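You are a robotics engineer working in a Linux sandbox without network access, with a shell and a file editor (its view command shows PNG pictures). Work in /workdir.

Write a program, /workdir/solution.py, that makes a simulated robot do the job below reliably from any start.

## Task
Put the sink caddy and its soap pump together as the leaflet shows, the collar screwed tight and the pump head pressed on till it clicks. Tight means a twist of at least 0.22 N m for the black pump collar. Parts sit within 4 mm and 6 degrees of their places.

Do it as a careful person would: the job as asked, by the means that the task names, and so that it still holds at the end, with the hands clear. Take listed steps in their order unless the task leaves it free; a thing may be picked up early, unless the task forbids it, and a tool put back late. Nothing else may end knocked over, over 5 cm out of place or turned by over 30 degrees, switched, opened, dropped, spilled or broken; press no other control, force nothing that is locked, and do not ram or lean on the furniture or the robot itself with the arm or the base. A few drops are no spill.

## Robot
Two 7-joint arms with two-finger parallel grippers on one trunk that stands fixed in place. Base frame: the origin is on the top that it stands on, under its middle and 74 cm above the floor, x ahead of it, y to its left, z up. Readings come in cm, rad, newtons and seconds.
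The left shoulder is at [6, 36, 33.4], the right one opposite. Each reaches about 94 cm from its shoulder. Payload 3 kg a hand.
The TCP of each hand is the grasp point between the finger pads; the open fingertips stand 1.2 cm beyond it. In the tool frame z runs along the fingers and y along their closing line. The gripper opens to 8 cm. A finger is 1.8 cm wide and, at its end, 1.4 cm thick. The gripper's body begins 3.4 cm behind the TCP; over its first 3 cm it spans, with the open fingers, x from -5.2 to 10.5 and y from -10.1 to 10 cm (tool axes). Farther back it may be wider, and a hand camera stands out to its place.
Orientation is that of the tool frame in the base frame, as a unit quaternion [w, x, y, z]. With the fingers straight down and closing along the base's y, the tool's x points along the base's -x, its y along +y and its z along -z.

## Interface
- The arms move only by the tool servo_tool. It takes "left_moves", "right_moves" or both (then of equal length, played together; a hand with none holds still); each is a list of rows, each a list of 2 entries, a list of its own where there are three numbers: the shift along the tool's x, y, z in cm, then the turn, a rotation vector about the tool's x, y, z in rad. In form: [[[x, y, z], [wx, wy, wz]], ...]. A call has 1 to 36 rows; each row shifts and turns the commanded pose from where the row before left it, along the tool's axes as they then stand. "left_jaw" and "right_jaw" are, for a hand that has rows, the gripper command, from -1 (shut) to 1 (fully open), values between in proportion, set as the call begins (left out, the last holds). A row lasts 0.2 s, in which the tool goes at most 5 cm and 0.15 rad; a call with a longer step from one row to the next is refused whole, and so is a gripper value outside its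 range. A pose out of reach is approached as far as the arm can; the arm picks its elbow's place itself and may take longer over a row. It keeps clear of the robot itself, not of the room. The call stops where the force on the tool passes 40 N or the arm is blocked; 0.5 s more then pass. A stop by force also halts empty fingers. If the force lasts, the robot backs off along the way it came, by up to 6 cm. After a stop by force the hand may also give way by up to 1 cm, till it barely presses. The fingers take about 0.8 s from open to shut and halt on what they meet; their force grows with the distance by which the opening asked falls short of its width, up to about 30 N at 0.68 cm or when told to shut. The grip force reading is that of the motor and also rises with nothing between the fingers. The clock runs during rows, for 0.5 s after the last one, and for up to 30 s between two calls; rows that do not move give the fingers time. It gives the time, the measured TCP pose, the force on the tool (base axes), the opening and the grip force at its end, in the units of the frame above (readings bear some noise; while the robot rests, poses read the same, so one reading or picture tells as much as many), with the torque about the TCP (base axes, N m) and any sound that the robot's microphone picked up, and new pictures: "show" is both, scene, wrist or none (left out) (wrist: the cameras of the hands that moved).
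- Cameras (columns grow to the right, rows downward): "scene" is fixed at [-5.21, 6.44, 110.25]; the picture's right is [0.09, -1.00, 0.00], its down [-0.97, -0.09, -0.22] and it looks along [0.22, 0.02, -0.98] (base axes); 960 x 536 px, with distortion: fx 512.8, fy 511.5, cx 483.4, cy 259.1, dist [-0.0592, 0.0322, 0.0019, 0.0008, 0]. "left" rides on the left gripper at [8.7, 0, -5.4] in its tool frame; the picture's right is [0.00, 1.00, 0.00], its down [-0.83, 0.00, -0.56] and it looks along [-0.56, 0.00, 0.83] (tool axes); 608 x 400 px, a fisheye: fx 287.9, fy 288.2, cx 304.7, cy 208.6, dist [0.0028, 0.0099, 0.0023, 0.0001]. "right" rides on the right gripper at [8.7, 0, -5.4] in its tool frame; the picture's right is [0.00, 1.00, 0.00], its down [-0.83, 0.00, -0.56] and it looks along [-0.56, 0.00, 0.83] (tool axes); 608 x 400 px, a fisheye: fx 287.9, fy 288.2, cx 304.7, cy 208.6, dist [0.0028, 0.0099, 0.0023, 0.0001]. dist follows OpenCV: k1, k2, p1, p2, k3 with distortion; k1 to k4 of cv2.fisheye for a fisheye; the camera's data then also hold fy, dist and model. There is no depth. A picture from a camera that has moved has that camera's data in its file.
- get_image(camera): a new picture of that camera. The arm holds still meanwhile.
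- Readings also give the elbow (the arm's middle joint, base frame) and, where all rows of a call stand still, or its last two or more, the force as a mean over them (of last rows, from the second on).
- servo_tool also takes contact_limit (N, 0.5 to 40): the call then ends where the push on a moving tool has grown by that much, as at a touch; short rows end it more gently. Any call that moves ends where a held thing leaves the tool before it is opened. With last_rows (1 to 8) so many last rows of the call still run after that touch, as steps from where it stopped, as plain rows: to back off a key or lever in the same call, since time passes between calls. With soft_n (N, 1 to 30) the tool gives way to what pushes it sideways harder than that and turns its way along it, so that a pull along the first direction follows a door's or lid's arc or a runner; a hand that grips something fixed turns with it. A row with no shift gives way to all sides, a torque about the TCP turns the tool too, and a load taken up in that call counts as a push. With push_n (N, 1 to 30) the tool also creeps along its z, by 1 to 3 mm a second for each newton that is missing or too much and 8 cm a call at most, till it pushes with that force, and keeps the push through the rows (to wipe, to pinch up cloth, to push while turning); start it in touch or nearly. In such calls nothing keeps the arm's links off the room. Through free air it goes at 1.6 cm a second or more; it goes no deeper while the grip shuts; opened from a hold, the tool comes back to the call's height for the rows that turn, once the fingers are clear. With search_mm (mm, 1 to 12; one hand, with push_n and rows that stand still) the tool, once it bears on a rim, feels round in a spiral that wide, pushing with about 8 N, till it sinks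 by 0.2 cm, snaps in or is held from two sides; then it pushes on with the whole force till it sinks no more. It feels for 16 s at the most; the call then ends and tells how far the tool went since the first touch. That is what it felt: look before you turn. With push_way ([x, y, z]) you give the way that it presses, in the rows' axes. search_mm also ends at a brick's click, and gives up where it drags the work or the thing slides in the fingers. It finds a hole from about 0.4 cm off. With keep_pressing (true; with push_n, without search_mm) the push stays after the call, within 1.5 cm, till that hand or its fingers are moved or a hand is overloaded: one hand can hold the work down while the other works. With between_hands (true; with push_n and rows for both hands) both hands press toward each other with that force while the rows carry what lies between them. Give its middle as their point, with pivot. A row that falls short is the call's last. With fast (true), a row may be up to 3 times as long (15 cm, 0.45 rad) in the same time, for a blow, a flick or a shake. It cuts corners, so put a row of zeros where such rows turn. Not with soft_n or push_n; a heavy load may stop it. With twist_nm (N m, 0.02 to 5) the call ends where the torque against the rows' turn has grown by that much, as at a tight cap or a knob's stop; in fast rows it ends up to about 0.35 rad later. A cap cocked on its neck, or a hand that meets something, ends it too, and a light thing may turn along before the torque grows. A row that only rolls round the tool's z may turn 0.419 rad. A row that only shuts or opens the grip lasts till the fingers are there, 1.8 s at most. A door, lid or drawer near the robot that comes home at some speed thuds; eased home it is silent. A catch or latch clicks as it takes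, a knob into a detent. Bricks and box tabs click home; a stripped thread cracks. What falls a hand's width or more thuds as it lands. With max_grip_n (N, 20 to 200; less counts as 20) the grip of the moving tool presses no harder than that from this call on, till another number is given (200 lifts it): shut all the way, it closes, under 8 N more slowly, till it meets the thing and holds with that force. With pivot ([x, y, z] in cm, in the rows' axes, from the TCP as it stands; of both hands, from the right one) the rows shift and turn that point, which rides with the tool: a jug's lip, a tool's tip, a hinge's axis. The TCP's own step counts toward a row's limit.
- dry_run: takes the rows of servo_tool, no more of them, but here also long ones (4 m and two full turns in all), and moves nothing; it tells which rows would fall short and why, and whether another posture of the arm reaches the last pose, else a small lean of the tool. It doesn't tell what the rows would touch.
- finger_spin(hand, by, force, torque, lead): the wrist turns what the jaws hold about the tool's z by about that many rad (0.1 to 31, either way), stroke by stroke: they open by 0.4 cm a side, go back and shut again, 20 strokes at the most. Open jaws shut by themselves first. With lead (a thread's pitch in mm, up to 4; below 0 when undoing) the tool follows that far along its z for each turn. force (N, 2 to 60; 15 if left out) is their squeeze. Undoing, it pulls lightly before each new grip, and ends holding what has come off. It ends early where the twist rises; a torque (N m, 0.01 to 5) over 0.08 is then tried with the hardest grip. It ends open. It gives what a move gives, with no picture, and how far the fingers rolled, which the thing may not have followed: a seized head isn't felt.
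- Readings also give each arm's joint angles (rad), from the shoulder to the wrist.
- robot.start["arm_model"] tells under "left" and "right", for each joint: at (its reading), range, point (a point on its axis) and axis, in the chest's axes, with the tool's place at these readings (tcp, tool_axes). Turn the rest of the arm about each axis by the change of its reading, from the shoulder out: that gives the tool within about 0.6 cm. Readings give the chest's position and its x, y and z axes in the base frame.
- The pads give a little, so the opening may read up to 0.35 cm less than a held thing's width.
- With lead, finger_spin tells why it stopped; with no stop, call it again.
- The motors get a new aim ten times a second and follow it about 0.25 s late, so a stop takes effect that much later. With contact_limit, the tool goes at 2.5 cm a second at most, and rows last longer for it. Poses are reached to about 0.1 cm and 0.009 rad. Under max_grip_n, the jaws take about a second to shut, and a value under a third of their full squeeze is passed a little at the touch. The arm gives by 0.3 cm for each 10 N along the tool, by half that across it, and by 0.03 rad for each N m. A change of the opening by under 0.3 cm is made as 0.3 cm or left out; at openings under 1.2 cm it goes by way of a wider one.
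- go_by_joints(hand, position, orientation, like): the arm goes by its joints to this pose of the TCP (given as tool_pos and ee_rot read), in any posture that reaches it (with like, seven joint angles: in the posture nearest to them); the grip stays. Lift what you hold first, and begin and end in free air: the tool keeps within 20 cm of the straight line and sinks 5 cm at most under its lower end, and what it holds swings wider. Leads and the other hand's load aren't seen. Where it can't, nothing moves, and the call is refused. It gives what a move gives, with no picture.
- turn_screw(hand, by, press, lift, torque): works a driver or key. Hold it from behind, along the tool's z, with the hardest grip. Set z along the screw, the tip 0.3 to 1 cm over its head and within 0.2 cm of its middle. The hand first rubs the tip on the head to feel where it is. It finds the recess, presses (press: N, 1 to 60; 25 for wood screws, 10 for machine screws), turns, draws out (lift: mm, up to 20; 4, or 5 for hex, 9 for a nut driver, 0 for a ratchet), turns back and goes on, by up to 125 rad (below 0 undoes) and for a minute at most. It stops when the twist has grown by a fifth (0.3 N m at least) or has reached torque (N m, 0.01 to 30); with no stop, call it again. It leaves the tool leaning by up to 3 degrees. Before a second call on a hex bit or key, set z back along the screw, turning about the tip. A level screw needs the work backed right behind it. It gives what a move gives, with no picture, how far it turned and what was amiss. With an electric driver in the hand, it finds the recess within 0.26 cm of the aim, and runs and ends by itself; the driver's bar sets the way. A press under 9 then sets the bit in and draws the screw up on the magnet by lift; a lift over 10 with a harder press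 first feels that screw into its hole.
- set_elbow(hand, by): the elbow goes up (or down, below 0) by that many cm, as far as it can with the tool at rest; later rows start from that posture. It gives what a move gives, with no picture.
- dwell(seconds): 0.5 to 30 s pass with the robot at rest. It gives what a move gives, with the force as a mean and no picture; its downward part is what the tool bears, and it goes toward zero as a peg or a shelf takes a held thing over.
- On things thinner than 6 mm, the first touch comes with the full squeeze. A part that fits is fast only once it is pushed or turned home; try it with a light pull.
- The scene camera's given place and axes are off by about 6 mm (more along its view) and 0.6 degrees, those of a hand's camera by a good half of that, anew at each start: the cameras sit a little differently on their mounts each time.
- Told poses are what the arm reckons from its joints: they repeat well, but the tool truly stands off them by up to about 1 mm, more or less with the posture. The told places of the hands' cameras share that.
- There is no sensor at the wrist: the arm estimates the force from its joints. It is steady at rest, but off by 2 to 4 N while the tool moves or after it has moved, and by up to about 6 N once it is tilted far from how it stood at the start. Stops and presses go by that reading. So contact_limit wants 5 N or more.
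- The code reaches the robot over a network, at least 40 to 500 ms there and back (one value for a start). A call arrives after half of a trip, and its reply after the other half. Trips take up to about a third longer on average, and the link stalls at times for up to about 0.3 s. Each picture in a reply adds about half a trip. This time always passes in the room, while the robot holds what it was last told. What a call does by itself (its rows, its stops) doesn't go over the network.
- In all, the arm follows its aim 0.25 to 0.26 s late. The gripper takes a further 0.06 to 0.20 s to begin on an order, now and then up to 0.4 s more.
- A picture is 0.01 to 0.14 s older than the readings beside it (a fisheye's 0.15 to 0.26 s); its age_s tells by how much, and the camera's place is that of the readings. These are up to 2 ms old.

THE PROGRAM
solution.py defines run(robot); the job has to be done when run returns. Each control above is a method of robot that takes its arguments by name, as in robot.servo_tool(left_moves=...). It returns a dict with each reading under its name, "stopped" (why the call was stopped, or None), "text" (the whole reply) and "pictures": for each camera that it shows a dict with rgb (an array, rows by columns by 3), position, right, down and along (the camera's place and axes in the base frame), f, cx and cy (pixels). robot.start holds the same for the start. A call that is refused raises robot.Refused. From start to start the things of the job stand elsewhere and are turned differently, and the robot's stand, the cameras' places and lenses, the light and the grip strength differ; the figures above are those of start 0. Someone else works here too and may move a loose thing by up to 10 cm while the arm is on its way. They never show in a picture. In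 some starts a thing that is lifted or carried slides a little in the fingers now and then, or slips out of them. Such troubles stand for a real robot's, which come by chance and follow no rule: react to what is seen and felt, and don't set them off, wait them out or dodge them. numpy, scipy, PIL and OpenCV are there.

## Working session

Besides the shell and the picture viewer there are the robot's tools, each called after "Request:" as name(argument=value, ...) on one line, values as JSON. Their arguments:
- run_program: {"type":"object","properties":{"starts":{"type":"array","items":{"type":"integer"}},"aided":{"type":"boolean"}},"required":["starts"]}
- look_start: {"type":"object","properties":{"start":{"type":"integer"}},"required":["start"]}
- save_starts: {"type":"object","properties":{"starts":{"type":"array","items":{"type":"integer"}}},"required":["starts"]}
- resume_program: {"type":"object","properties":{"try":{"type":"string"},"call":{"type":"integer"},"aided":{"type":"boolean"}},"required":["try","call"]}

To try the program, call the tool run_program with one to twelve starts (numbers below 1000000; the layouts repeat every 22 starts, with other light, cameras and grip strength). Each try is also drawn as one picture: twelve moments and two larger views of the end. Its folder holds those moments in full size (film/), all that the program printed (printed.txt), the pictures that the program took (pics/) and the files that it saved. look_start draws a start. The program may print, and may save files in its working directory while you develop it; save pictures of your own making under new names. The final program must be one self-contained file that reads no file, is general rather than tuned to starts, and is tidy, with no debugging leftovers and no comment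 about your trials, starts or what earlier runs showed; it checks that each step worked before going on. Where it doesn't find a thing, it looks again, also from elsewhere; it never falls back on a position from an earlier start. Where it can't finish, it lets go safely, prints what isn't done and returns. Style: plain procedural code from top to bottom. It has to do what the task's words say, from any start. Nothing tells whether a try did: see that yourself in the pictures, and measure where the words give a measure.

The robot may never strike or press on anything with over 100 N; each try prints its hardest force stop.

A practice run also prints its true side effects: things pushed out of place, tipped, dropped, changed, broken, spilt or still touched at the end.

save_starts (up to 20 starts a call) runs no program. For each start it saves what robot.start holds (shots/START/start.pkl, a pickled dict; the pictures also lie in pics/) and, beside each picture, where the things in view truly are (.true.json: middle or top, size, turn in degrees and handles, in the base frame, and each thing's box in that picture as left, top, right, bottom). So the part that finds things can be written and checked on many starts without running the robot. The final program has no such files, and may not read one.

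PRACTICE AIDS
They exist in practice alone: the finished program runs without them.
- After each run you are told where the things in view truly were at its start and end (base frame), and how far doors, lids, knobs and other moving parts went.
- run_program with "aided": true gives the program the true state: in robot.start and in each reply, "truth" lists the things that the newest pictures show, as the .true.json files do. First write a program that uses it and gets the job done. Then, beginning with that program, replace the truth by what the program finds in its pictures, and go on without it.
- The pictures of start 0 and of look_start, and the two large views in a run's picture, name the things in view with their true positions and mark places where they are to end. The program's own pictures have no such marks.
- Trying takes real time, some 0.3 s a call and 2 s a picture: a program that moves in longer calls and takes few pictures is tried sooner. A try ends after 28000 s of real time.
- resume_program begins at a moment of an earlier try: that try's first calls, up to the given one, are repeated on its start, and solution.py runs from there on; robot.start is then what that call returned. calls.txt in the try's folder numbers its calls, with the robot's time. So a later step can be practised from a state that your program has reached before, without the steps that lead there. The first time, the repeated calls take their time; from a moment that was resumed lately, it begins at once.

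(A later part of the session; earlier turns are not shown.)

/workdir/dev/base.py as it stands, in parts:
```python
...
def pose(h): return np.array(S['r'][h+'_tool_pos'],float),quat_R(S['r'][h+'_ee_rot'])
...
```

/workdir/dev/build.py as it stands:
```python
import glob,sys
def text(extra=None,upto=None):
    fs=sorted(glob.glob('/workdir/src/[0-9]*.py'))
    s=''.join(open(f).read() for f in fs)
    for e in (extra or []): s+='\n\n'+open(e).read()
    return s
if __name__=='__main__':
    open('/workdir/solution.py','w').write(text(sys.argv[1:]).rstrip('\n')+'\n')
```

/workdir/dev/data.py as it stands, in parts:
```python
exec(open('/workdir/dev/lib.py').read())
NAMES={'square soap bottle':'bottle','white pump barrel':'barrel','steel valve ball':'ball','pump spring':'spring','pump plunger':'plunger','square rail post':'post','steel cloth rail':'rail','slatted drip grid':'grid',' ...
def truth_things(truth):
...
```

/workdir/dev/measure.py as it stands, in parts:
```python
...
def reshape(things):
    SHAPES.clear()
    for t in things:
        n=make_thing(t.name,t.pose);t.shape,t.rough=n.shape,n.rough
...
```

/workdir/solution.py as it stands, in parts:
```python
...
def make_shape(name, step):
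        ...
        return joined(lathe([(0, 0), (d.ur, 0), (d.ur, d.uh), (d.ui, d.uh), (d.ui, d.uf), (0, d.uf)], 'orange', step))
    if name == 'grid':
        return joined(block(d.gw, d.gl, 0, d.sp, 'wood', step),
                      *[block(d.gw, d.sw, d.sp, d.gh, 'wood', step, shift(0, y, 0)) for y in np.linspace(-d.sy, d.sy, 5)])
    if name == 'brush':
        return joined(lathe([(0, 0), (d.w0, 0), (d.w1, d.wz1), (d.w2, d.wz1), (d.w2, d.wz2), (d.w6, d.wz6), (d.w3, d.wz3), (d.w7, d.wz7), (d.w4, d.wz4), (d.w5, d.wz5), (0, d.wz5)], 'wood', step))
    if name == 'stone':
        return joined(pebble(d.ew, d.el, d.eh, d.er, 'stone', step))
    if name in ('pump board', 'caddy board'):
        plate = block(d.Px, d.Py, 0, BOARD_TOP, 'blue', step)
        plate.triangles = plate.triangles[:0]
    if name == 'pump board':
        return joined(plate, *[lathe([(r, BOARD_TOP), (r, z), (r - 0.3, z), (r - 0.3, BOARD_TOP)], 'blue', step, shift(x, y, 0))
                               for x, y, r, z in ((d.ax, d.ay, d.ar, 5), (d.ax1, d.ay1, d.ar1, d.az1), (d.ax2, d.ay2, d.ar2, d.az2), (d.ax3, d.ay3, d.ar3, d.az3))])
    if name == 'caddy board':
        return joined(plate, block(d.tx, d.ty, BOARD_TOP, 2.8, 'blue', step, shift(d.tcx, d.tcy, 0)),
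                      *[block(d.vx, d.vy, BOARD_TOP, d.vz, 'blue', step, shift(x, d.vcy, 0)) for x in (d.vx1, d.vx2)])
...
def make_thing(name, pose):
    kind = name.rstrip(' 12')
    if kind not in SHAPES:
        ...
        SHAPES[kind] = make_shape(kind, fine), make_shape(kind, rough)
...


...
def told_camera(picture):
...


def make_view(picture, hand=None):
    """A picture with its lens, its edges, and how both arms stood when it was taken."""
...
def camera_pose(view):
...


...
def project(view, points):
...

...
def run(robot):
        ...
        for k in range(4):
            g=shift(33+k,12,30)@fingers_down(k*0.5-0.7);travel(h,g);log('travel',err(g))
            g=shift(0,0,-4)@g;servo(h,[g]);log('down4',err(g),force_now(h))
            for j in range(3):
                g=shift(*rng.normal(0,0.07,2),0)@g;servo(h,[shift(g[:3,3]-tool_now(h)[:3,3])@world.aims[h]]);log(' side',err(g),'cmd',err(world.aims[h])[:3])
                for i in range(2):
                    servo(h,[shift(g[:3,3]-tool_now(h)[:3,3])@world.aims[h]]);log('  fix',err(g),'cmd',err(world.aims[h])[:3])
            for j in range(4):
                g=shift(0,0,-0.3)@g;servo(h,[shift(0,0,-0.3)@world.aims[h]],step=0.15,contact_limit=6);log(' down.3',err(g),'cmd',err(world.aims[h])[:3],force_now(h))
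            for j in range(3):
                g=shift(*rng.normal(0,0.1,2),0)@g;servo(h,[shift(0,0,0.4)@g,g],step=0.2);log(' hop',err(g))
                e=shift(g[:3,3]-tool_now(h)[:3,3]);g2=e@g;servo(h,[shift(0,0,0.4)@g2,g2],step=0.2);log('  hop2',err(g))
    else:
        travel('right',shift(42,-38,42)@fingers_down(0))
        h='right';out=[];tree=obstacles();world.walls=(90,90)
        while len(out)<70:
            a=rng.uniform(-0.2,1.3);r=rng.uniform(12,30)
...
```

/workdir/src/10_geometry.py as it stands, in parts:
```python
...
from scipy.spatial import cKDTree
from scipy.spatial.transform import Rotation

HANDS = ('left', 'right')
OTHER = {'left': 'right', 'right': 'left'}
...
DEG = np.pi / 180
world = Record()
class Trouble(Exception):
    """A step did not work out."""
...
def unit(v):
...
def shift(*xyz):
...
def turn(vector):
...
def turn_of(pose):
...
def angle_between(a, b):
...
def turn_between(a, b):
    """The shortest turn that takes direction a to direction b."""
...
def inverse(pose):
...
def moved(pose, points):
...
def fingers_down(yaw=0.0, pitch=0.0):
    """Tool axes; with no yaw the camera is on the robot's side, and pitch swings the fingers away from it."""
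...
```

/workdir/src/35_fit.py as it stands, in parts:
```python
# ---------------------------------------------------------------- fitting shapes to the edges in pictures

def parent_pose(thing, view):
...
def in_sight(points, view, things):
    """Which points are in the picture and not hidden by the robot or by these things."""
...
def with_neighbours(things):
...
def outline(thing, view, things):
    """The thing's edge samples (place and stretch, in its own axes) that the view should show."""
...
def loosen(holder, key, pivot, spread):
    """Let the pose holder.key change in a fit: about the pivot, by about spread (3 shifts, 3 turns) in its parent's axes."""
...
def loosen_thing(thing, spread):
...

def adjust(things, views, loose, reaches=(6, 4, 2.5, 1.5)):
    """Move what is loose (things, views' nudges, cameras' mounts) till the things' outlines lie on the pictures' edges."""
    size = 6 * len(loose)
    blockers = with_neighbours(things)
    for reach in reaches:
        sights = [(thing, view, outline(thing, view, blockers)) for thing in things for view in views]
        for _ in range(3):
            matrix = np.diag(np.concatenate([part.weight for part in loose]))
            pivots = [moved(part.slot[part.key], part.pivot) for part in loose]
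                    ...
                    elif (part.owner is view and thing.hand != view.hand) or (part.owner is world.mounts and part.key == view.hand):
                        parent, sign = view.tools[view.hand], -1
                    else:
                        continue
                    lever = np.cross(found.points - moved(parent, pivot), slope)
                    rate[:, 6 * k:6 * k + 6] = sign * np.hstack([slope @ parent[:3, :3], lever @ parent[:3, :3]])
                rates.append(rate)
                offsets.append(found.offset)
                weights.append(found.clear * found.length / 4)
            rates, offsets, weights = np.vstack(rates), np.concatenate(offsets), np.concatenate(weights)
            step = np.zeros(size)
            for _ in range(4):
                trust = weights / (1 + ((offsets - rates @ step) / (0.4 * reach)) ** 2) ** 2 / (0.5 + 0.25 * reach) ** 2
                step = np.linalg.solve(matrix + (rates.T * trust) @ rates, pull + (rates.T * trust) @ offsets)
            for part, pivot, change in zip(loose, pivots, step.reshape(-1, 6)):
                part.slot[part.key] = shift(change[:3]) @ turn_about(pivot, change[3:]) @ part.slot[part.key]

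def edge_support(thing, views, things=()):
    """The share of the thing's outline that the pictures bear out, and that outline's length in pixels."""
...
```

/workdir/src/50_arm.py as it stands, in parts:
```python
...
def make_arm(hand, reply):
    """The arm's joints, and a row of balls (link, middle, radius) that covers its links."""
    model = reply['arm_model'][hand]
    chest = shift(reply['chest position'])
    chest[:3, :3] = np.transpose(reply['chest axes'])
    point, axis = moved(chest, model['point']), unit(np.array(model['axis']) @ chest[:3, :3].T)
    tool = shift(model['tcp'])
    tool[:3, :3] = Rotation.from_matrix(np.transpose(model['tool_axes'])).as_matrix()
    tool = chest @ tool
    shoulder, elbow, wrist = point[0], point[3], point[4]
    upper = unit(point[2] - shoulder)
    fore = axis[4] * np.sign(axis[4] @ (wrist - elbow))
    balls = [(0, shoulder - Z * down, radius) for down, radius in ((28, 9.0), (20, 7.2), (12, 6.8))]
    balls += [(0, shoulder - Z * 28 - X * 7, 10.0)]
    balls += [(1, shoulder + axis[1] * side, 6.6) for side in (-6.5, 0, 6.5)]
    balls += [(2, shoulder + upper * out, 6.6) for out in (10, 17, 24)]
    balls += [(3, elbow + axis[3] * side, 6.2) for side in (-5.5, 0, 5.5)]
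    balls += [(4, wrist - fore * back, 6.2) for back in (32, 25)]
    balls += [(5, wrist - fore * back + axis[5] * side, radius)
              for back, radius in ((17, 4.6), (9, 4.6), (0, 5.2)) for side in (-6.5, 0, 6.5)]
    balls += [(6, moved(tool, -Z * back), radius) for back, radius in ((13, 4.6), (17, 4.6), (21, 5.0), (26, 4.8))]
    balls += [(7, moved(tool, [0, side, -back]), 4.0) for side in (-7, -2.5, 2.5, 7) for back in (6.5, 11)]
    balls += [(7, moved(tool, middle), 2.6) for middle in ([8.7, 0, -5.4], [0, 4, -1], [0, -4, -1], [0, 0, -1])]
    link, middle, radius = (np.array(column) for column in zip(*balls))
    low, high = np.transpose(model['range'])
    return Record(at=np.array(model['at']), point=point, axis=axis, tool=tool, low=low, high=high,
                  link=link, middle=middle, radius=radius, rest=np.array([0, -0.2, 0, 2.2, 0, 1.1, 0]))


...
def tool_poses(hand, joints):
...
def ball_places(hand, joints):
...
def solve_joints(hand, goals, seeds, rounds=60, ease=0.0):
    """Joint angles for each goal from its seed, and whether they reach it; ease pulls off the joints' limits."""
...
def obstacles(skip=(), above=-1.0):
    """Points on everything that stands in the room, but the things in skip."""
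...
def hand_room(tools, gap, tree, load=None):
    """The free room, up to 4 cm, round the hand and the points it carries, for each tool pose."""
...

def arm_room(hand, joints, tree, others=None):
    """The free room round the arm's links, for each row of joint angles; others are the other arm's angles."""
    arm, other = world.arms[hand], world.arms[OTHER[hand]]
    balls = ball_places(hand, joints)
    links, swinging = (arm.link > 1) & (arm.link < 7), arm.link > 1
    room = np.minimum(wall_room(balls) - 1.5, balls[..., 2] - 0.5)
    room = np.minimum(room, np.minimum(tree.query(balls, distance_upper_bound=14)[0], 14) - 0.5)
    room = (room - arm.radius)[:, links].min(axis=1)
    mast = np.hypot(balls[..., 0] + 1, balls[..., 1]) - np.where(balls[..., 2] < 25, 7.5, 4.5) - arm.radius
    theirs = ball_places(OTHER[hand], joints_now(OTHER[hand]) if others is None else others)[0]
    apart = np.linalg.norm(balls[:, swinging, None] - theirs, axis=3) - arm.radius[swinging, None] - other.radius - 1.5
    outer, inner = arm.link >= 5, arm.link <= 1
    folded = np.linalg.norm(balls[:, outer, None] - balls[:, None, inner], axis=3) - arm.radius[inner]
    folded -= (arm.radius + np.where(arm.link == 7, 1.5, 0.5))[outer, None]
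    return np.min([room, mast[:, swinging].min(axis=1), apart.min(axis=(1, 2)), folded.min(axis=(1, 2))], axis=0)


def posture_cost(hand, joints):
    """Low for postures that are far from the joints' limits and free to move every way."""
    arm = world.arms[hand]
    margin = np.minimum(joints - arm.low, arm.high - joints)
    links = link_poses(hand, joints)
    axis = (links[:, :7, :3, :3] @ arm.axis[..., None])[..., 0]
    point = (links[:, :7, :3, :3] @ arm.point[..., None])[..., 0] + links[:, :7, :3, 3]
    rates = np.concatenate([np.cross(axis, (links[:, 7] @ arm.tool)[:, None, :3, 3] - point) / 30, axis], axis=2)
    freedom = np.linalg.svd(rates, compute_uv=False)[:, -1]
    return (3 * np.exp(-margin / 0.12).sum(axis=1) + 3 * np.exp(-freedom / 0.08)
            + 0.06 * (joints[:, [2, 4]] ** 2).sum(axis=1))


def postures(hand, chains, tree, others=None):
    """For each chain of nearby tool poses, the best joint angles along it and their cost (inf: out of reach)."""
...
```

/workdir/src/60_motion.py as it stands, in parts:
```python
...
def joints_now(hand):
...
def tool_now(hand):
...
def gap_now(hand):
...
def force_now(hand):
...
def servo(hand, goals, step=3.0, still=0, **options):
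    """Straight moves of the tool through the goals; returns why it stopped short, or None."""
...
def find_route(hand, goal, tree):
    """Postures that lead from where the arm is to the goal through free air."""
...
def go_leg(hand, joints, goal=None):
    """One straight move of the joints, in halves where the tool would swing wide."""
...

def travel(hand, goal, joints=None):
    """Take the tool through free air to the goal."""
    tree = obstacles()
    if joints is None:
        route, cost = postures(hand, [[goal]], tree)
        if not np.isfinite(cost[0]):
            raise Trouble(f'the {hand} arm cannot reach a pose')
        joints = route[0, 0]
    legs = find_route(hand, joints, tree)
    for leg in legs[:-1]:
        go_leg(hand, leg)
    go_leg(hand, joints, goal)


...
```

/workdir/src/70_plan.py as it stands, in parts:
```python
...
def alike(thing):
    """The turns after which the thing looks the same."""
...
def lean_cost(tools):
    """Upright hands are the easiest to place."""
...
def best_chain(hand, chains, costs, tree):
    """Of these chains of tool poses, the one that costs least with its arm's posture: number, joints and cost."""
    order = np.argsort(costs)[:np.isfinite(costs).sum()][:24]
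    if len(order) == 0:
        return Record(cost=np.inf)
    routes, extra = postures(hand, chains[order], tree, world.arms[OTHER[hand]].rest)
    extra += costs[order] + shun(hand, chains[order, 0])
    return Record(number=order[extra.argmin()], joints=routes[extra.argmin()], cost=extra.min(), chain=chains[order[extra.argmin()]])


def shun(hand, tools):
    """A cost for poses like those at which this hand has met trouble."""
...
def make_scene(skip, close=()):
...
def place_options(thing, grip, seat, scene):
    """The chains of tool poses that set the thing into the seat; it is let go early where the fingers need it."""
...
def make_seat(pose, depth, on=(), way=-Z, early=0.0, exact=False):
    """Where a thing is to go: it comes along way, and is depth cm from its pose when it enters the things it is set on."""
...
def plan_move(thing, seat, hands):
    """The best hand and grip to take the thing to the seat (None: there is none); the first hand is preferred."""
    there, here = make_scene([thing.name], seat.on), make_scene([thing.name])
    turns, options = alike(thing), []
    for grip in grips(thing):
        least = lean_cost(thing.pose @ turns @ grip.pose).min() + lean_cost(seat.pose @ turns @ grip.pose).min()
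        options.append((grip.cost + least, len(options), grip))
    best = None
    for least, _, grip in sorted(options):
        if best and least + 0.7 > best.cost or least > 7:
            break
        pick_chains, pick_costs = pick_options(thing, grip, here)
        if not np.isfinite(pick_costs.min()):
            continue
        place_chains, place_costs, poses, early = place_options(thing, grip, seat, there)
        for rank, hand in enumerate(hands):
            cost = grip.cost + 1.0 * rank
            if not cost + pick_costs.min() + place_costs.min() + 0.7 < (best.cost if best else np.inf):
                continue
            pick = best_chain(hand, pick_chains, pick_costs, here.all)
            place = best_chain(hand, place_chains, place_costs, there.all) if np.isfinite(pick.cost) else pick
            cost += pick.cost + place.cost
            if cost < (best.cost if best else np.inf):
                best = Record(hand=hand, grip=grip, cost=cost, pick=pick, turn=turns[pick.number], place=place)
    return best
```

```bash
cd /workdir && python - <<'E'
s=open('/workdir/src/50_arm.py').read()
s=s.replace("rest=np.array([0, -0.2, 0, 2.2, 0, 1.1, 0]))","rest=np.array([0, -0.45, 0, 2.0, 0, 0.9, 0]))")
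s=s.replace('''def arm_room(hand, joints, tree, others=None):
    """The free room round the arm's links, for each row of joint angles; others are the other arm's angles."""
    arm, other = world.arms[hand], world.arms[OTHER[hand]]
''','''def arms_apart(hand, balls, others):
    """The room between the arm's balls and the other arm in any of its postures."""
    arm, other = world.arms[hand], world.arms[OTHER[hand]]
    theirs = ball_places(OTHER[hand], others)
    apart = cdist(balls[:, arm.link > 1].reshape(-1, 3), theirs.reshape(-1, 3)) - np.tile(other.radius, len(theirs))
    return (apart.min(axis=1).reshape(len(balls), -1) - arm.radius[arm.link > 1]).min(axis=1) - 1.5


def arm_room(hand, joints, tree, others=None):
    """The free room round the arm's links, for each row of joint angles; others are the other arm's angles."""
    arm = world.arms[hand]
''')
s=s.replace('''    theirs = ball_places(OTHER[hand], joints_now(OTHER[hand]) if others is None else others)[0]
    apart = np.linalg.norm(balls[:, swinging, None] - theirs, axis=3) - arm.radius[swinging, None] - other.radius - 1.5
''','''    apart = arms_apart(hand, balls, joints_now(OTHER[hand]) if others is None else others)
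''')
s=s.replace("apart.min(axis=(1, 2)), folded","apart, folded")
open('/workdir/src/50_arm.py','w').write(s)
s=open('/workdir/src/10_geometry.py').read()
s=s.replace("from scipy.spatial.transform","from scipy.spatial.distance import cdist\nfrom scipy.spatial.transform")
open('/workdir/src/10_geometry.py','w').write(s)
s=open('/workdir/src/60_motion.py').read()
a=s.index('def travel(')
s=s[:a]+'''def travel(hand, goal, joints):
    """Take the tool through free air to the goal, which the arm reaches with these joint angles."""
    try:
        try:
            legs = find_route(hand, joints, obstacles())
        except Trouble:
            if world.parked[OTHER[hand]] or joints is world.arms[hand].rest:
                raise
            park(OTHER[hand])
            legs = find_route(hand, joints, obstacles())
        world.parked[hand] = False
        for leg in legs[:-1]:
            go_leg(hand, leg)
        go_leg(hand, joints, goal)
    except Trouble:
        world.troubles.append((hand, goal))
        raise


def park(hand):
    if not world.parked[hand]:
        rest = world.arms[hand].rest
        travel(hand, tool_poses(hand, rest)[0], rest)
        world.parked[hand] = True


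def make_way(hand, joints):
    """Park the other arm if it is near any of these postures."""
    if arms_apart(hand, ball_places(hand, joints), joints_now(OTHER[hand])).min() < 2:
        park(OTHER[hand])


def set_jaws(hand, gap, **options):
    if gap == 0 or abs(gap_now(hand) - gap) > 0.25:
        servo(hand, [], still=1, jaw=float(np.clip(gap / 4 - 1, -1, 1)), **options)


def take_view(hand):
    view = make_view(world.robot.get_image(camera=hand)['pictures'][hand], hand)
    dev_view(view)  # DEV
    return view


def wake(robot):
    world.robot, world.reply, world.things, world.random = robot, robot.start, {}, np.random.default_rng(1)
    world.arms = {hand: make_arm(hand, robot.start) for hand in HANDS}
    world.aims = {hand: tool_now(hand) for hand in HANDS}
    world.lenses = {hand: inverse(tool_now(hand)) @ told_camera(robot.start['pictures'][hand]) for hand in HANDS}
    world.mounts = {hand: np.eye(4) for hand in HANDS}
    world.parked, world.troubles = {hand: False for hand in HANDS}, []


'''
open('/workdir/src/60_motion.py','w').write(s)
s=open('/workdir/src/35_fit.py').read()
s=s.replace('''def adjust(things, views, loose, reaches=(6, 4, 2.5, 1.5)):''','''def adjust(things, views, loose, reaches=(6, 4, 2.5, 1.5), focus=None):''')
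s=s.replace('''                weights.append(found.clear * found.length / 4)''','''                away = 0 if focus is None else np.linalg.norm(found.points - focus, axis=1) / 5
                weights.append(found.clear * found.length / 4 / (1 + away ** 4))''')
open('/workdir/src/35_fit.py','w').write(s)
E
cat > src/65_watch.py <<'E'
# ---------------------------------------------------------------- choosing where to look from

def imagined_view(hand, tool, joints):
    view = Record(**vars(world.samples[hand]))
    view.tools = {hand: tool, OTHER[hand]: tool_now(OTHER[hand])}
    view.joints = {hand: joints, OTHER[hand]: joints_now(OTHER[hand])}
    view.gaps = {hand: 8.0, OTHER[hand]: gap_now(OTHER[hand])}
    view.nudge = np.eye(4)
    return view


def share_seen(view, point, things):
    """How much of a small cloud round the point these things and the robot leave in view."""
    toward = unit(camera_pose(view)[:3, 3] - point)
    return in_sight(point + toward * 1.5 + np.vstack([np.eye(3), -np.eye(3), [[0, 0, 0]]]) * 0.8, view, things).mean()


def watch(hand, point, cost_of, distances=(17, 21, 26, 32), ignore=(), others=None):
    """Bring the hand's camera to see the point; cost_of rates rays from the camera to the point."""
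    lens = world.mounts[hand] @ world.lenses[hand]
    blockers = [t for t in world.things.values() if t.name not in ignore]
    tree = obstacles()
    rays = np.array([turn([-down * DEG, side * DEG, 0])[:3, 2] for side in (0, -30, 30) for down in (0, -18, 18)])
    spots = moved(lens, (rays[:, None] * np.array(distances)[:, None]).reshape(-1, 3))
    tools = [shift(point) @ fingers_down(yaw * DEG, pitch * DEG) @ shift(-spot)
             for yaw in range(0, 360, 15) for pitch in range(-45, 46, 15) for spot in spots]
    tools = np.array([tool_now(hand)] + tools)
    cameras = tools @ lens
    rays = point - cameras[:, :3, 3]
    costs = (cost_of(unit(rays)) + np.linalg.norm(rays, axis=1) / 7 + 1.5 * angle_between(rays, cameras[:, :3, 2]) ** 2
             + 0.5 * lean_cost(tools) + shun(hand, tools))
    others = joints_now(OTHER[hand]) if others is None else others
    set_jaws(hand, 8)
    if costs[0] < costs.min() + 1.8 and share_seen(imagined_view(hand, tools[0], joints_now(hand)), point, blockers) > 0.8:
        if arms_apart(hand, ball_places(hand, joints_now(hand)), others)[0] > 0:
            return
    order = 1 + np.argsort(costs[1:] + world.random.random(len(costs) - 1) * 0.6)[:1500]
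    theirs = ball_places(OTHER[hand], others).reshape(-1, 3)
    order = order[cdist(tools[order, :3, 3] - tools[order, :3, 2] * 7, theirs).min(axis=1) > 12]
    best = Record(cost=np.inf)
    for batch in np.array_split(order, max(1, len(order) // 60)):
        if len(batch) == 0 or costs[batch].min() + 1.0 > best.cost:
            break
        batch = batch[hand_room(tools[batch], 8, tree) > 2]
        if len(batch) == 0:
            continue
        routes, extra = postures(hand, tools[batch, None], tree, others)
        for k in np.argsort(extra + costs[batch]):
            cost = extra[k] + costs[batch[k]]
            if cost < best.cost:
                cost += 8 * (1 - share_seen(imagined_view(hand, tools[batch[k]], routes[k, 0]), point, blockers))
            if cost < best.cost:
                best = Record(cost=cost, tool=tools[batch[k]], joints=routes[k, 0])
    if not np.isfinite(best.cost):
        raise Trouble(f'the {hand} camera finds no place to look from')
    note('watch', hand, best.cost, best.tool[:3, 3], best.joints)  # DEV
    travel(hand, best.tool, best.joints)


def from_bearing(bearing, slope):
    """A cost for rays that do not run toward this bearing and downward by this slope."""
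    wanted = moved(turn(Z * bearing * DEG) @ turn(Y * slope * DEG), X)
    return lambda rays: 10 * angle_between(rays, wanted) ** 2


def from_aside(ray, axis):
    """A cost for rays that tell little more than this one does of a shift across the axis."""
    blind = unit(ray - axis * (ray @ axis))
    return lambda rays: 7 * (rays @ blind) ** 2 + 4 * (np.arcsin(-rays[:, 2]) - 0.5) ** 2


E
cat > src/80_handle.py <<'E'
# ---------------------------------------------------------------- picking up and setting in

IN_HAND = [0.3, 0.04, 0.3, 0.015, 0.12, 0.015]
STEADY = [0.04] * 3 + [0.001] * 3
UNSURE = [0.12] * 3 + [0.002] * 3


def pose_of(thing):
    return thing.pose if thing.hand is None else tool_now(thing.hand) @ thing.pose


def refit(thing, views):
    """Fit a thing that rests about where it was thought to be."""
    tilt = 0.1 if thing.name in ('barrel', 'post 1', 'post 2') else 0.02
    spread = [0.4, 0.4, 0.05, tilt, tilt, 0.001 if HOLDS[thing.kind][0] > 4 and abs(thing.pose[2, 2]) > 0.7 else 0.1]
    adjust([thing], views, [loosen_thing(thing, spread)] + [loosen(view, 'nudge', np.zeros(3), STEADY) for view in views])
    dev_fit('refit', [thing], views)  # DEV


def pick(thing, plan):
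    """Take the thing as planned and lift it."""
    hand, grip = plan.hand, plan.grip
    thing.pose = thing.pose @ plan.turn
    make_way(hand, plan.pick.joints)
    set_jaws(hand, grip.open)
    travel(hand, plan.pick.chain[0], plan.pick.joints[0])
    views = [take_view(hand)]
    refit(thing, views)
    servo(hand, [thing.pose @ grip.pose @ shift(-Z * 2.5)], step=1.0)
    views.append(take_view(hand))
    refit(thing, views)
    stop = servo(hand, [thing.pose @ grip.pose], step=0.4, contact_limit=9)
    set_jaws(hand, 0)
    note('gripped', thing.name, stop, gap_now(hand), grip.width, force_now(hand))  # DEV
    if abs(gap_now(hand) - grip.width + 0.12) > 0.4:
        raise Trouble(f'the {thing.name} was not gripped')
    off = inverse(tool_now(hand)) @ thing.pose @ grip.pose
    thing.hand, thing.pose = hand, shift(off[:3, 3] * [1, 0, 1]) @ turn(turn_of(off) * Y) @ inverse(grip.pose)
    lift = plan.pick.chain[2] @ inverse(plan.pick.chain[1])
    servo(hand, [shift(Z * 1.0) @ world.aims[hand], lift @ world.aims[hand]], step=1.0)
    note('lifted', gap_now(hand), force_now(hand))  # DEV


def onto(thing, pose):
    """The tool's pose that puts the held thing there, turned no further than its shape asks for."""
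    now = pose_of(thing)
    if HOLDS[thing.kind][0] > 4:
        now = turn(turn_between(now[:3, 2], pose[:3, 2])) @ now
        now[:3, 3] = pose[:3, 3]
    else:
        now = min(pose @ alike(thing), key=lambda other: np.linalg.norm(turn_of(other @ inverse(now))))
    return now @ inverse(thing.pose)


def measure_both(thing, targets, point, reaches=(8, 5, 3, 2, 1.5)):
    """Fit the held thing and what it is to go into, round the point, with both hands' cameras."""
    views = [take_view(thing.hand), take_view(OTHER[thing.hand])]
    loose = [loosen_thing(thing, IN_HAND), loosen(views[1], 'nudge', np.zeros(3), UNSURE)]
    loose += [loosen(target, 'pose', point, [0.12] * 3 + [LEANS.get(target.kind, 0.003)] * 2 + [0.002]) for target in targets]
    adjust([thing, *targets], views, loose, reaches, point)
    dev_fit('both', [thing, *targets], views, point)  # DEV


LEANS = {'plunger': 0.04, 'post': 0.015, 'barrel': 0.005}


def carry(thing, plan, seat, point):
    """Bring the held thing before its seat, with the other hand's camera looking at the point from aside."""
    hand = thing.hand
    place_chains, place_costs, poses, early = place_options(thing, plan.grip, seat, make_scene([thing.name], seat.on))
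    place = best_chain(hand, place_chains, place_costs, obstacles())
    if not np.isfinite(place.cost):
        raise Trouble(f'the {thing.name} cannot be brought to its place')
    make_way(hand, place.joints)
    travel(hand, place.chain[0], place.joints[0])
    hover = shift(-seat.way * (seat.depth + 0.7)) @ poses[place.number] @ plan.grip.pose
    servo(hand, [shift(-seat.way * 0.5) @ hover], step=1.0)
    ray = unit(point - (hover @ world.lenses[hand])[:3, 3])
    watch(OTHER[hand], point, from_aside(ray, seat.way), ignore=[thing.name, *seat.on], others=place.joints)
    return early


def let_go(thing, gap):
    hand = thing.hand
    thing.hand, thing.pose = None, pose_of(thing)
    set_jaws(hand, min(8, gap))
    servo(hand, [world.aims[hand] @ shift(-Z * 2), world.aims[hand] @ shift(-Z * BACK_OFF)], step=1.0)


def slide_in(thing, goal, way, depth, force=10):
    """Move the held thing along way to the goal, feeling for the hole if it meets a rim; returns how far it falls short."""
    hand = thing.hand
    tool = onto(thing, goal)
    servo(hand, [shift(-way * (depth + 0.35)) @ tool], step=0.4)
    stop = servo(hand, [tool], step=0.15, contact_limit=7)
    short = (tool - tool_now(hand))[:3, 3] @ way
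    note('slid', thing.name, stop, 'short', short, force_now(hand), (tool_now(hand) - tool)[:3, 3])  # DEV
    if short > 0.25:
        servo(hand, [], still=2, push_n=force, search_mm=4, push_way=(way @ tool_now(hand)[:3, :3]).tolist())
        short = (tool - tool_now(hand))[:3, 3] @ way
        note('searched', world.reply['stopped'], 'short', short, force_now(hand), (tool_now(hand) - tool)[:3, 3], dev_text())  # DEV
    return short


E
cat > dev/harness.py <<'E'
import pickle, time, glob, os, json, traceback
np.set_printoptions(precision=2, suppress=True, linewidth=220)
DEV = Record(n=0, calls=0, t0=time.time(), truth={}, fits=0)
NAMES={'square soap bottle':'bottle','white pump barrel':'barrel','steel valve ball':'ball','pump spring':'spring','pump plunger':'plunger','square rail post':'post','steel cloth rail':'rail','slatted drip grid':'grid','scouring stone':'stone','orange brush cup':'cup','wooden palm brush':'brush','black pump collar':'collar','steel pump head':'head','caddy leaflet':'leaflet','blue pump board':'pump board','blue caddy board':'caddy board','green caddy base':'base'}
def note(*a):
    a=[round(float(x),2) if isinstance(x,(float,np.floating)) else x for x in a]
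    print('[%d t%.0f r%.0f]'%(DEV.calls,world.reply['t'],time.time()-DEV.t0),*a,file=open('log.txt','a'))
def dev_text():
    import re
    t=world.reply['text'];return ' | '.join(l for l in t.split('\n') if not re.match(r'(left_|right_|chest|t:|truth)',l))[:500]
class Spy:
    def __init__(s,robot): s.r=robot;s.Refused=robot.Refused;s.start=robot.start
    def __getattr__(s,k):
        f=getattr(s.r,k)
        def call(**kw):
            try: r=f(**kw)
            finally: DEV.calls+=1
            if r.get('truth'):
                DEV.truth.update(truth_list(r['truth']))
            if r.get('stopped') and 'contact_limit' not in kw: note('STOP',k,r['stopped'][:150])
            for key in r:
                if 'sound' in key or 'heard' in key: note('SOUND',k,r[key])
            return r
        return call
def truth_list(truth):
    out={}
    for t in truth:
        n=NAMES.get(t['name'])
        if n=='post': n='post 2' if 'post 1' in out else 'post 1'
        if n: out[n]=t
    return out
def tr(*names):
    return ' '.join('%s=%s y%s t%s'%(n,DEV.truth[n]['centre'],DEV.truth[n]['yaw'],DEV.truth[n]['tilt']) for n in names if n in DEV.truth)
def truth_things(truth):
    out={}
    for n,t in truth.items():
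        th=make_thing(n,np.eye(4))
        R=turn(Z*(t['yaw']+90)*DEG)
        if t['tilt']>60 and n!='ball': R=turn(Z*(t['yaw']+90)*DEG)@turn(-Y*np.pi/2)
        th.pose=shift(t['centre'])@R@shift(-th.shape.middle)
        out[n]=th
    return out
def slim(view):
    v=Record(**vars(view));v.image=np.clip(v.image,0,255).astype(np.uint8);v.slopes=v.strokes=v.colours=None;return v
def things_state():
    return {n:{k:v for k,v in vars(t).items() if k not in('shape','rough')} for n,t in world.things.items()}
def dev_view(view):
    view.id=DEV.calls
    pickle.dump(dict(view=slim(view),things=things_state(),mounts=world.mounts,truth=dict(DEV.truth)),open('w%04d.pkl'%DEV.calls,'wb'))
def dev_fit(tag,things,views,point=None):
    ims=[]
    for view in views[-3:]:
        c=moved(parent_pose(things[0],view)@things[0].pose,things[0].shape.middle) if point is None else point
        r=things[0].shape.radius+1 if point is None else 4.5
        uv=project(view,c);h=int(np.clip(r/np.linalg.norm(camera_pose(view)[:3,3]-c)*290,24,199))
        x,y=np.clip(uv-h,0,[608-2*h,400-2*h]).astype(int);im=view.image[y:y+2*h,x:x+2*h];sc=400/(2*h)
        im=cv2.resize((np.clip(im/np.percentile(im,99.5),0,1)**0.8*255).astype(np.uint8),(400,400),interpolation=cv2.INTER_CUBIC)
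        for t in things:
            s=outline(t,view,with_neighbours(things))
            if len(s[0]):
                for u,v in (project(view,moved(parent_pose(t,view)@t.pose,s[0]))-[x,y]+0.5)*sc-0.5: cv2.circle(im,(int(u*4),int(v*4)),4,(255,0,255) if t is things[0] else (0,255,255),-1,cv2.LINE_AA,2)
        ims.append(im[::-1,::-1])
    im=np.ascontiguousarray(np.hstack(ims));cv2.putText(im,'%d %s %s'%(DEV.calls,tag,things[0].name),(4,16),0,0.55,(255,255,0),2)
    cv2.imwrite('f%04d_%s.jpg'%(DEV.calls,tag),im[...,::-1])
    note(tag,*['%s %s s%.2f'%(t.name,moved(pose_of(t),t.shape.middle),edge_support(t,views,things)[0])+(' lean%s'%(pose_of(t)[:2,2]/DEG)) for t in things],'TRUE',tr(*[t.name for t in things]))
def dev_mark(tag):
    w={k:v for k,v in vars(world).items() if k not in('robot','things','reply')}
    pickle.dump(dict(w=w,things=things_state(),reply={k:v for k,v in world.reply.items() if k!='pictures'},calls=DEV.calls,truth=DEV.truth,tag=tag),open('ck_%04d.pkl'%DEV.calls,'wb'))
    note('=== MARK',tag)
def dev_restore(file):
    c=pickle.load(open(file,'rb'));vars(world).update(c['w']);world.reply=c['reply'];DEV.calls=c['calls'];DEV.truth=c['truth']
    world.things={}
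    for n,d in c['things'].items():
        world.things[n]=make_thing(n,d['pose']);vars(world.things[n]).update(d)
    return c['tag']
def dev_resume(robot):
    """True if this is a resumed try (state comes from /workdir/resume.txt)."""
    if 'arm_model' in robot.start and robot.start.get('t',0)==0: return None
    tag=dev_restore(open('/workdir/resume.txt').read().strip());world.robot=robot
    note('resumed',tag,robot.start.get('t'),world.reply['t'])
    return tag
def truth_world():
    T=truth_things(DEV.truth)
    if 'pump board' not in T: T['pump board']=make_thing('pump board',T['barrel'].pose@shift(-8.5,7.2,-0.8))
    if 'caddy board' not in T: T['caddy board']=make_thing('caddy board',T['post 1'].pose@turn(-Z*np.pi/2)@shift(-9.5,-6.2,-1.0))
    if 'base' not in T:
        m=(T['pump board'].pose[:3,3]+T['caddy board'].pose[:3,3])/2-[2.8,0,0]
        T['base']=make_thing('base',shift(29 if m[0]<31.5 else 34,round((m[1]-0.8)/5)*5+0.8,0))
    world.things=T;b=T['base'].pose[:3,3];world.walls=(b[0]+41,b[1]+59.5,b[1]-61)
E
cat > dev/exp2.py <<'E'
def calibrate():
    base=world.things['base'];views=[];point=moved(base.pose,[0,0,2])
    for hand in HANDS:
        side=1 if hand=='left' else -1
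        for bearing,slope in ((-side*90,55),(0,75),(side*70,60)):
            watch(hand,point,from_bearing(bearing,slope),(22,26),['base'])
            views.append(take_view(hand))
        park(hand)
    loose=[loosen_thing(base,[1,1,0.04,0.001,0.001,0.02])]+[loosen(world.mounts,h,world.lenses[h][:3,3],[0.3]*3+[0.006]*3) for h in HANDS]+[loosen(v,'nudge',np.zeros(3),STEADY) for v in views]
    adjust([base],views,loose,(8,6,4,3,2,1.5))
    note('base',base.pose[:3,3],tr('base'),edge_support(base,views),[moved(world.mounts[h],world.lenses[h][:3,3])-world.lenses[h][:3,3] for h in HANDS])
def put(name,seat_of,on,hands,entry,force=10,release=True):
    T=world.things;thing=T[name];seat=seat_of()
    t=time.time();plan=plan_move(thing,seat,hands);note('plan',name,time.time()-t,plan.hand,plan.cost,plan.grip.pose[:3,3],plan.grip.pose[:3,2],plan.pick.joints[0],plan.place.joints[0])
    pick(thing,plan)
    point=moved(seat.pose,entry)-seat.way*seat.depth
    early=carry(thing,plan,seat,point)
    measure_both(thing,[T[n] for n in on],point)
    seat=seat_of()
    short=slide_in(thing,shift(-seat.way*early)@seat.pose,seat.way,seat.depth-early,force)
    note('early',early,'short',short)
    if release: done(thing,plan,seat)
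    return plan,seat
def done(thing,plan,seat):
    let_go(thing,plan.grip.width+1.0)
    views=[take_view(h) for h in HANDS]
    dev_fit('after',[thing],views,moved(thing.pose,thing.shape.middle+Z*thing.shape.middle[2]*0.7))
def run(robot):
    robot=Spy(robot)
    try: steps(robot)
    except Exception: note(traceback.format_exc());print(traceback.format_exc()[-600:])
def steps(robot):
    tag=dev_resume(robot)
    order=['start','bottle','barrel','ball','spring','plunger','collar','spin','head']
    k=order.index(tag) if tag else 0
    L=('left','right')
    for step in order[k:]:
        if step=='start':
            wake(robot);DEV.truth=truth_list(robot.start['truth']);truth_world()
            world.samples={h:slim(make_view(robot.start['pictures'][h],h)) for h in HANDS}
            park('right');park('left');calibrate();continue
        dev_mark(step);T=world.things
        if step=='bottle': put('bottle',lambda:make_seat(T['base'].pose@shift(-1.41,9.8,0.75),1.65,['base']),['base'],L,[0,0,0])
        if step=='barrel':
            plan=None
            put('barrel',lambda:make_seat(T['bottle'].pose@shift(0,0,1.05),10.55,['bottle'],early=0.4),['bottle'],L,[0,0,0])
        if step=='ball': put('ball',lambda:make_seat(T['barrel'].pose@shift(0,0,11.8),0.0,['barrel'],early=0.2),['barrel'],L,[0,0,0])
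        if step=='spring': put('spring',lambda:make_seat(T['barrel'].pose@shift(0,0,10.7),1.1,['barrel'],early=0.6),['barrel'],L,[0,0,0])
        if step=='plunger': put('plunger',lambda:make_seat(T['barrel'].pose@shift(0,0,10.6),1.2,['barrel'],early=0.4),['barrel'],L,[0,0,0])
    dev_mark('collar')
E
python dev/build.py dev/harness.py dev/exp2.py && cat > dev/fake.py <<'E'
# kinematic stand-in for the robot: moves exactly, no physics; for testing planners offline
class Fake:
    class Refused(Exception): pass
    def __init__(s,start):
        s.start=start;s.r={k:v for k,v in start.items() if k not in('pictures',)};s.legs=0;s.r['stopped']=None;s.grab=None
    def put(s,hand,q):
        T=tool_poses(hand,q)[0];s.r=dict(s.r);s.r[hand+'_joint angles']=list(q);s.r[hand+'_tool_pos']=T[:3,3].tolist();s.r[hand+'_ee_rot']=np.roll(Rotation.from_matrix(T[:3,:3]).as_quat(),1).tolist()
    def go_by_joints(s,hand,position,orientation,like):
        q=np.array(s.r[hand+'_joint angles']);s.put(hand,np.array(like));s.legs+=1;s.r['t']+=0.9+1.65*np.abs(q-like).max();return s.r
    def servo_tool(s,**kw):
        for hand in HANDS:
            rows=kw.get(hand+'_moves')
            if not rows: continue
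            q=np.array(s.r[hand+'_joint angles']);T=tool_poses(hand,q)[0]
            for a,b in rows: T=T@shift(a)@turn(b)
            q,ok=solve_joints(hand,T[None],q,25);s.put(hand,q[0]);s.r['t']+=0.5+0.2*len(rows)
            if hand+'_jaw' in kw:
                g=(kw[hand+'_jaw']+1)*4;s.r[hand+'_finger_gap']=g if g>0 or s.grab is None else s.grab-0.1
        return s.r
    def get_image(s,camera):
        p=dict(s.start['pictures'][camera]);T=tool_now(camera)@world.lenses[camera]
        p.update(position=T[:3,3],right=T[:3,0],down=T[:3,1],along=T[:3,2],rgb=np.full_like(p['rgb'],128));return dict(pictures={camera:p})
E
cat > /tmp/t7.py <<'E'
import os,sys;os.makedirs('/tmp/fk',exist_ok=True);os.chdir('/tmp/fk');os.system('rm -f /tmp/fk/*')
exec(open('/workdir/solution.py').read());exec(open('/workdir/dev/fake.py').read())
s=int(sys.argv[1]);st=pickle.load(open(f'/workdir/shots/{s}/start.pkl','rb'));st['truth']=json.load(open(f'/workdir/shots/{s}/pics/000_scene.true.json'))['things']
f=Fake(st);_pick=pick
def pick(thing,plan): f.grab=plan.grip.width;_pick(thing,plan)
dev_fit=lambda *a:None;dev_view=lambda *a:None
run(f)
E
time python /tmp/t7.py 7; cut -c1-250 /tmp/fk/log.txt
```

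```text
[3 t5 r3] watch left 3.49 [33.97  4.55 14.9 ] [ 0.84 -0.02  0.    2.66 -0.    0.51 -0.73]
[5 t7 r5] watch left 3.41 [33.72  0.77 15.43] [ 0.85  0.09 -0.    2.44  0.27  0.8   0.64]
[7 t10 r6] watch left 3.8 [37.52 -9.67 12.65] [0.9  0.38 0.02 2.12 0.34 0.78 0.92]
[10 t14 r7] watch right 3.45 [34.02 -2.92 14.94] [ 0.87  0.01 -0.    2.62 -0.    0.52 -0.7 ]
[12 t16 r9] watch right 3.4 [33.75  0.78 15.47] [ 0.89  0.12 -0.02  2.4   0.28  0.81  0.66]
[14 t19 r10] watch right 3.81 [37.55 11.21 12.67] [ 0.94  0.41 -0.01  2.07  0.35  0.79  0.93]
[17 t23 r12] base [34.   0.8  0. ]  (np.float64(0.0), np.float64(16031.167388612448)) [array([0., 0., 0.]), array([0., 0., 0.])]
[17 t23 r12] === MARK bottle
[17 t23 r14] plan bottle 1.63 left 1.11 [0.13 0.   8.68] [-0.26  0.   -0.97] [ 0.21 -0.19 -0.04  2.77 -0.37  0.72 -0.8 ] [ 0.74 -0.06 -0.03  2.69  0.25  0.73  0.5 ]
[24 t30 r14] gripped bottle None 5.5 5.6 [0. 0. 0.]
[25 t32 r14] lifted 5.5 [0. 0. 0.]
[28 t36 r18] watch right 6.59 [51.85  7.26 17.66] [-0.07  0.96  1.13  1.58 -0.8   1.44 -2.71]
[34 t47 r18] slid bottle None short 0.0 [0. 0. 0.] [0. 0. 0.]
[34 t47 r18] early 0.0 short 0.0
[38 t50 r19] === MARK barrel
[38 t50 r20] plan barrel 1.35 left 1.0 [-0.    0.   12.05] [ 0.  0. -1.] [ 0.33 -0.17  0.    2.66 -0.    0.66 -0.46] [ 0.76 -0.48  0.    2.72 -0.    0.91 -0.55]
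[47 t62 r21] gripped barrel None 2.08 2.18 [0. 0. 0.]
[48 t64 r21] lifted 2.08 [0. 0. 0.]
[51 t68 r24] watch right 5.81 [50.65 15.45 26.04] [ 0.4   1.02  0.82  0.87 -0.32  1.85 -2.38]
[59 t91 r25] slid barrel None short 0.0 [0. 0. 0.] [0. 0. 0.]
[59 t91 r25] early 0.0 short 0.0
[63 t93 r25] === MARK ball
[63 t93 r31] plan ball 6.17 left 1.51 [-0.    0.    1.35] [ 0.  0. -1.] [ 0.29  0.23  0.    2.53 -0.    0.39  0.08] [ 0.76 -0.26 -0.    2.82 -0.    0.59 -0.55]
[71 t105 r31] gripped ball None 1.3 1.4 [0. 0. 0.]
[72 t107 r32] lifted 1.3 [0. 0. 0.]
[75 t110 r37] watch right 6.84 [21.49 -0.52 20.86] [ 0.31 -0.42  0.87  2.72 -2.55  0.03 -3.27]
[82 t121 r38] slid ball None short 0.0 [0. 0. 0.] [-0.  0.  0.]
[82 t121 r38] early 0.0 short 0.0
[86 t124 r38] === MARK spring
[86 t124 r56] plan spring 17.34 left 2.53 [0.13 0.   2.53] [-0.26  0.   -0.97] [ 0.56  0.07 -0.05  2.77  0.93  0.29  1.17] [ 0.76 -0.16  0.    2.62 -0.01  0.95 -0.02]
[94 t133 r56] gripped spring None 1.35 1.45 [0. 0. 0.]
[95 t134 r56] lifted 1.35 [0. 0. 0.]
[98 t139 r59] watch right 6.74 [21.49 -0.52 20.86] [ 0.31 -0.42  0.87  2.72 -2.55  0.03 -3.27]
[103 t143 r60] slid spring None short 0.0 [0. 0. 0.] [-0.  0.  0.]
[103 t143 r60] early 0.0 short 0.0
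[107 t146 r60] === MARK plunger
[107 t146 r86] plan plunger 26.76 left 2.3 [0.13 0.   4.18] [-0.26  0.   -0.97] [-0.15 -0.13 -0.01  2.85  0.07  0.68  0.11] [ 0.75 -0.2  -0.01  2.61  0.06  0.99  0.18]
[113 t152 r87] gripped plunger None 0.8 0.9 [0. 0. 0.]
[114 t154 r87] lifted 0.8 [0. 0. 0.]
[117 t158 r89] watch right 6.74 [21.49 -0.52 20.86] [ 0.31 -0.42  0.87  2.72 -2.55  0.03 -3.27]
[122 t163 r90] slid plunger None short 0.0 [0. 0. 0.] [-0. -0.  0.]
[122 t163 r90] early 0.0 short 0.0
[126 t166 r90] === MARK collar
[126 t166 r90] === MARK spin
[126 t166 r90] === MARK head
[126 t166 r90] === MARK collar
real	1m30.736s
user	1m31.114s
sys	0m1.830s
```

```bash
cd /workdir && python - <<'E'
s=open('/workdir/src/50_arm.py').read()
s=s.replace("+ 0.06 * (joints[:, [2, 4]] ** 2).sum(axis=1))","+ 0.15 * (joints[:, [2, 4]] ** 2).sum(axis=1))")
open('/workdir/src/50_arm.py','w').write(s)
s=open('/workdir/src/70_plan.py').read()
s=s.replace("+ early\n","+ early + 1.2 * (tools[:, :3, 0] @ Y) ** 2\n")
s=s.replace("order = np.argsort(costs)[:np.isfinite(costs).sum()][:24]","order = np.argsort(costs)[:np.isfinite(costs).sum()][:16]")
s=s.replace("if best and least + 0.7 > best.cost or least > 7:","if best and 1.5 * least + 1.2 > best.cost or least > 7:")
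open('/workdir/src/70_plan.py','w').write(s)
E
python dev/build.py dev/harness.py dev/exp2.py && time python /tmp/t7.py 7; grep -E "plan|watch|Tr" /tmp/fk/log.txt | cut -c1-220 | tail -12
```

```text
[12 t16 r6] watch right 3.41 [33.75  0.78 15.47] [ 0.89  0.12 -0.02  2.4   0.28  0.81  0.66]
[14 t19 r7] watch right 3.82 [37.55 11.21 12.67] [ 0.94  0.41 -0.01  2.07  0.35  0.79  0.93]
[17 t23 r10] plan bottle 0.94 left 1.15 [0.13 0.   8.68] [-0.26  0.   -0.97] [ 0.21 -0.19 -0.04  2.77 -0.37  0.72 -0.8 ] [ 0.74 -0.06 -0.03  2.69  0.25  0.73  0.5 ]
[28 t37 r13] watch right 5.94 [37.44 -7.46 16.09] [ 0.7  -0.06 -0.03  2.68  1.05  0.56 -2.09]
[37 t48 r15] plan barrel 0.91 left 1.0 [-0.    0.   12.05] [ 0.  0. -1.] [ 0.33 -0.17  0.    2.66 -0.    0.66  0.59] [ 0.76 -0.48  0.    2.72  0.    0.91  0.76]
[48 t60 r18] watch right 5.6 [37.72 -8.51 21.9 ] [ 0.72 -0.24 -0.05  2.69  0.4   0.62 -1.49]
[59 t82 r21] plan ball 2.54 left 1.33 [-0.    0.    1.35] [ 0.  0. -1.] [ 0.29  0.23  0.    2.53 -0.    0.39  0.08] [ 0.72 -0.16 -0.02  2.67  0.22  0.85  0.54]
[69 t93 r26] watch right 6.08 [32.61 -5.04 16.89] [ 0.83 -0.14  0.07  2.78  1.33  0.33 -1.92]
[78 t101 r36] plan spring 10.08 left 2.74 [0.13 0.   2.53] [-0.26  0.   -0.97] [ 0.57  0.07 -0.06  2.77  0.93  0.29  1.17] [ 0.72 -0.19 -0.02  2.66  0.21  0.89  0.55]
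[91 t119 r40] watch right 6.22 [32.61 -5.04 16.89] [ 0.83 -0.14  0.07  2.78  1.33  0.33 -1.92]
[101 t130 r50] plan plunger 9.24 left 2.23 [0.25 0.   4.13] [-0.5   0.   -0.87] [-0.18  0.08 -0.01  2.61  0.09  0.97  0.07] [ 0.68 -0.09 -0.06  2.5   0.31  1.19  0.44]
[111 t142 r53] watch right 6.35 [36.67 -4.58 20.86] [ 0.72 -0.13 -0.1   2.66  1.26  0.75 -2.24]
real	0m54.144s
user	0m53.859s
sys	0m2.209s
```

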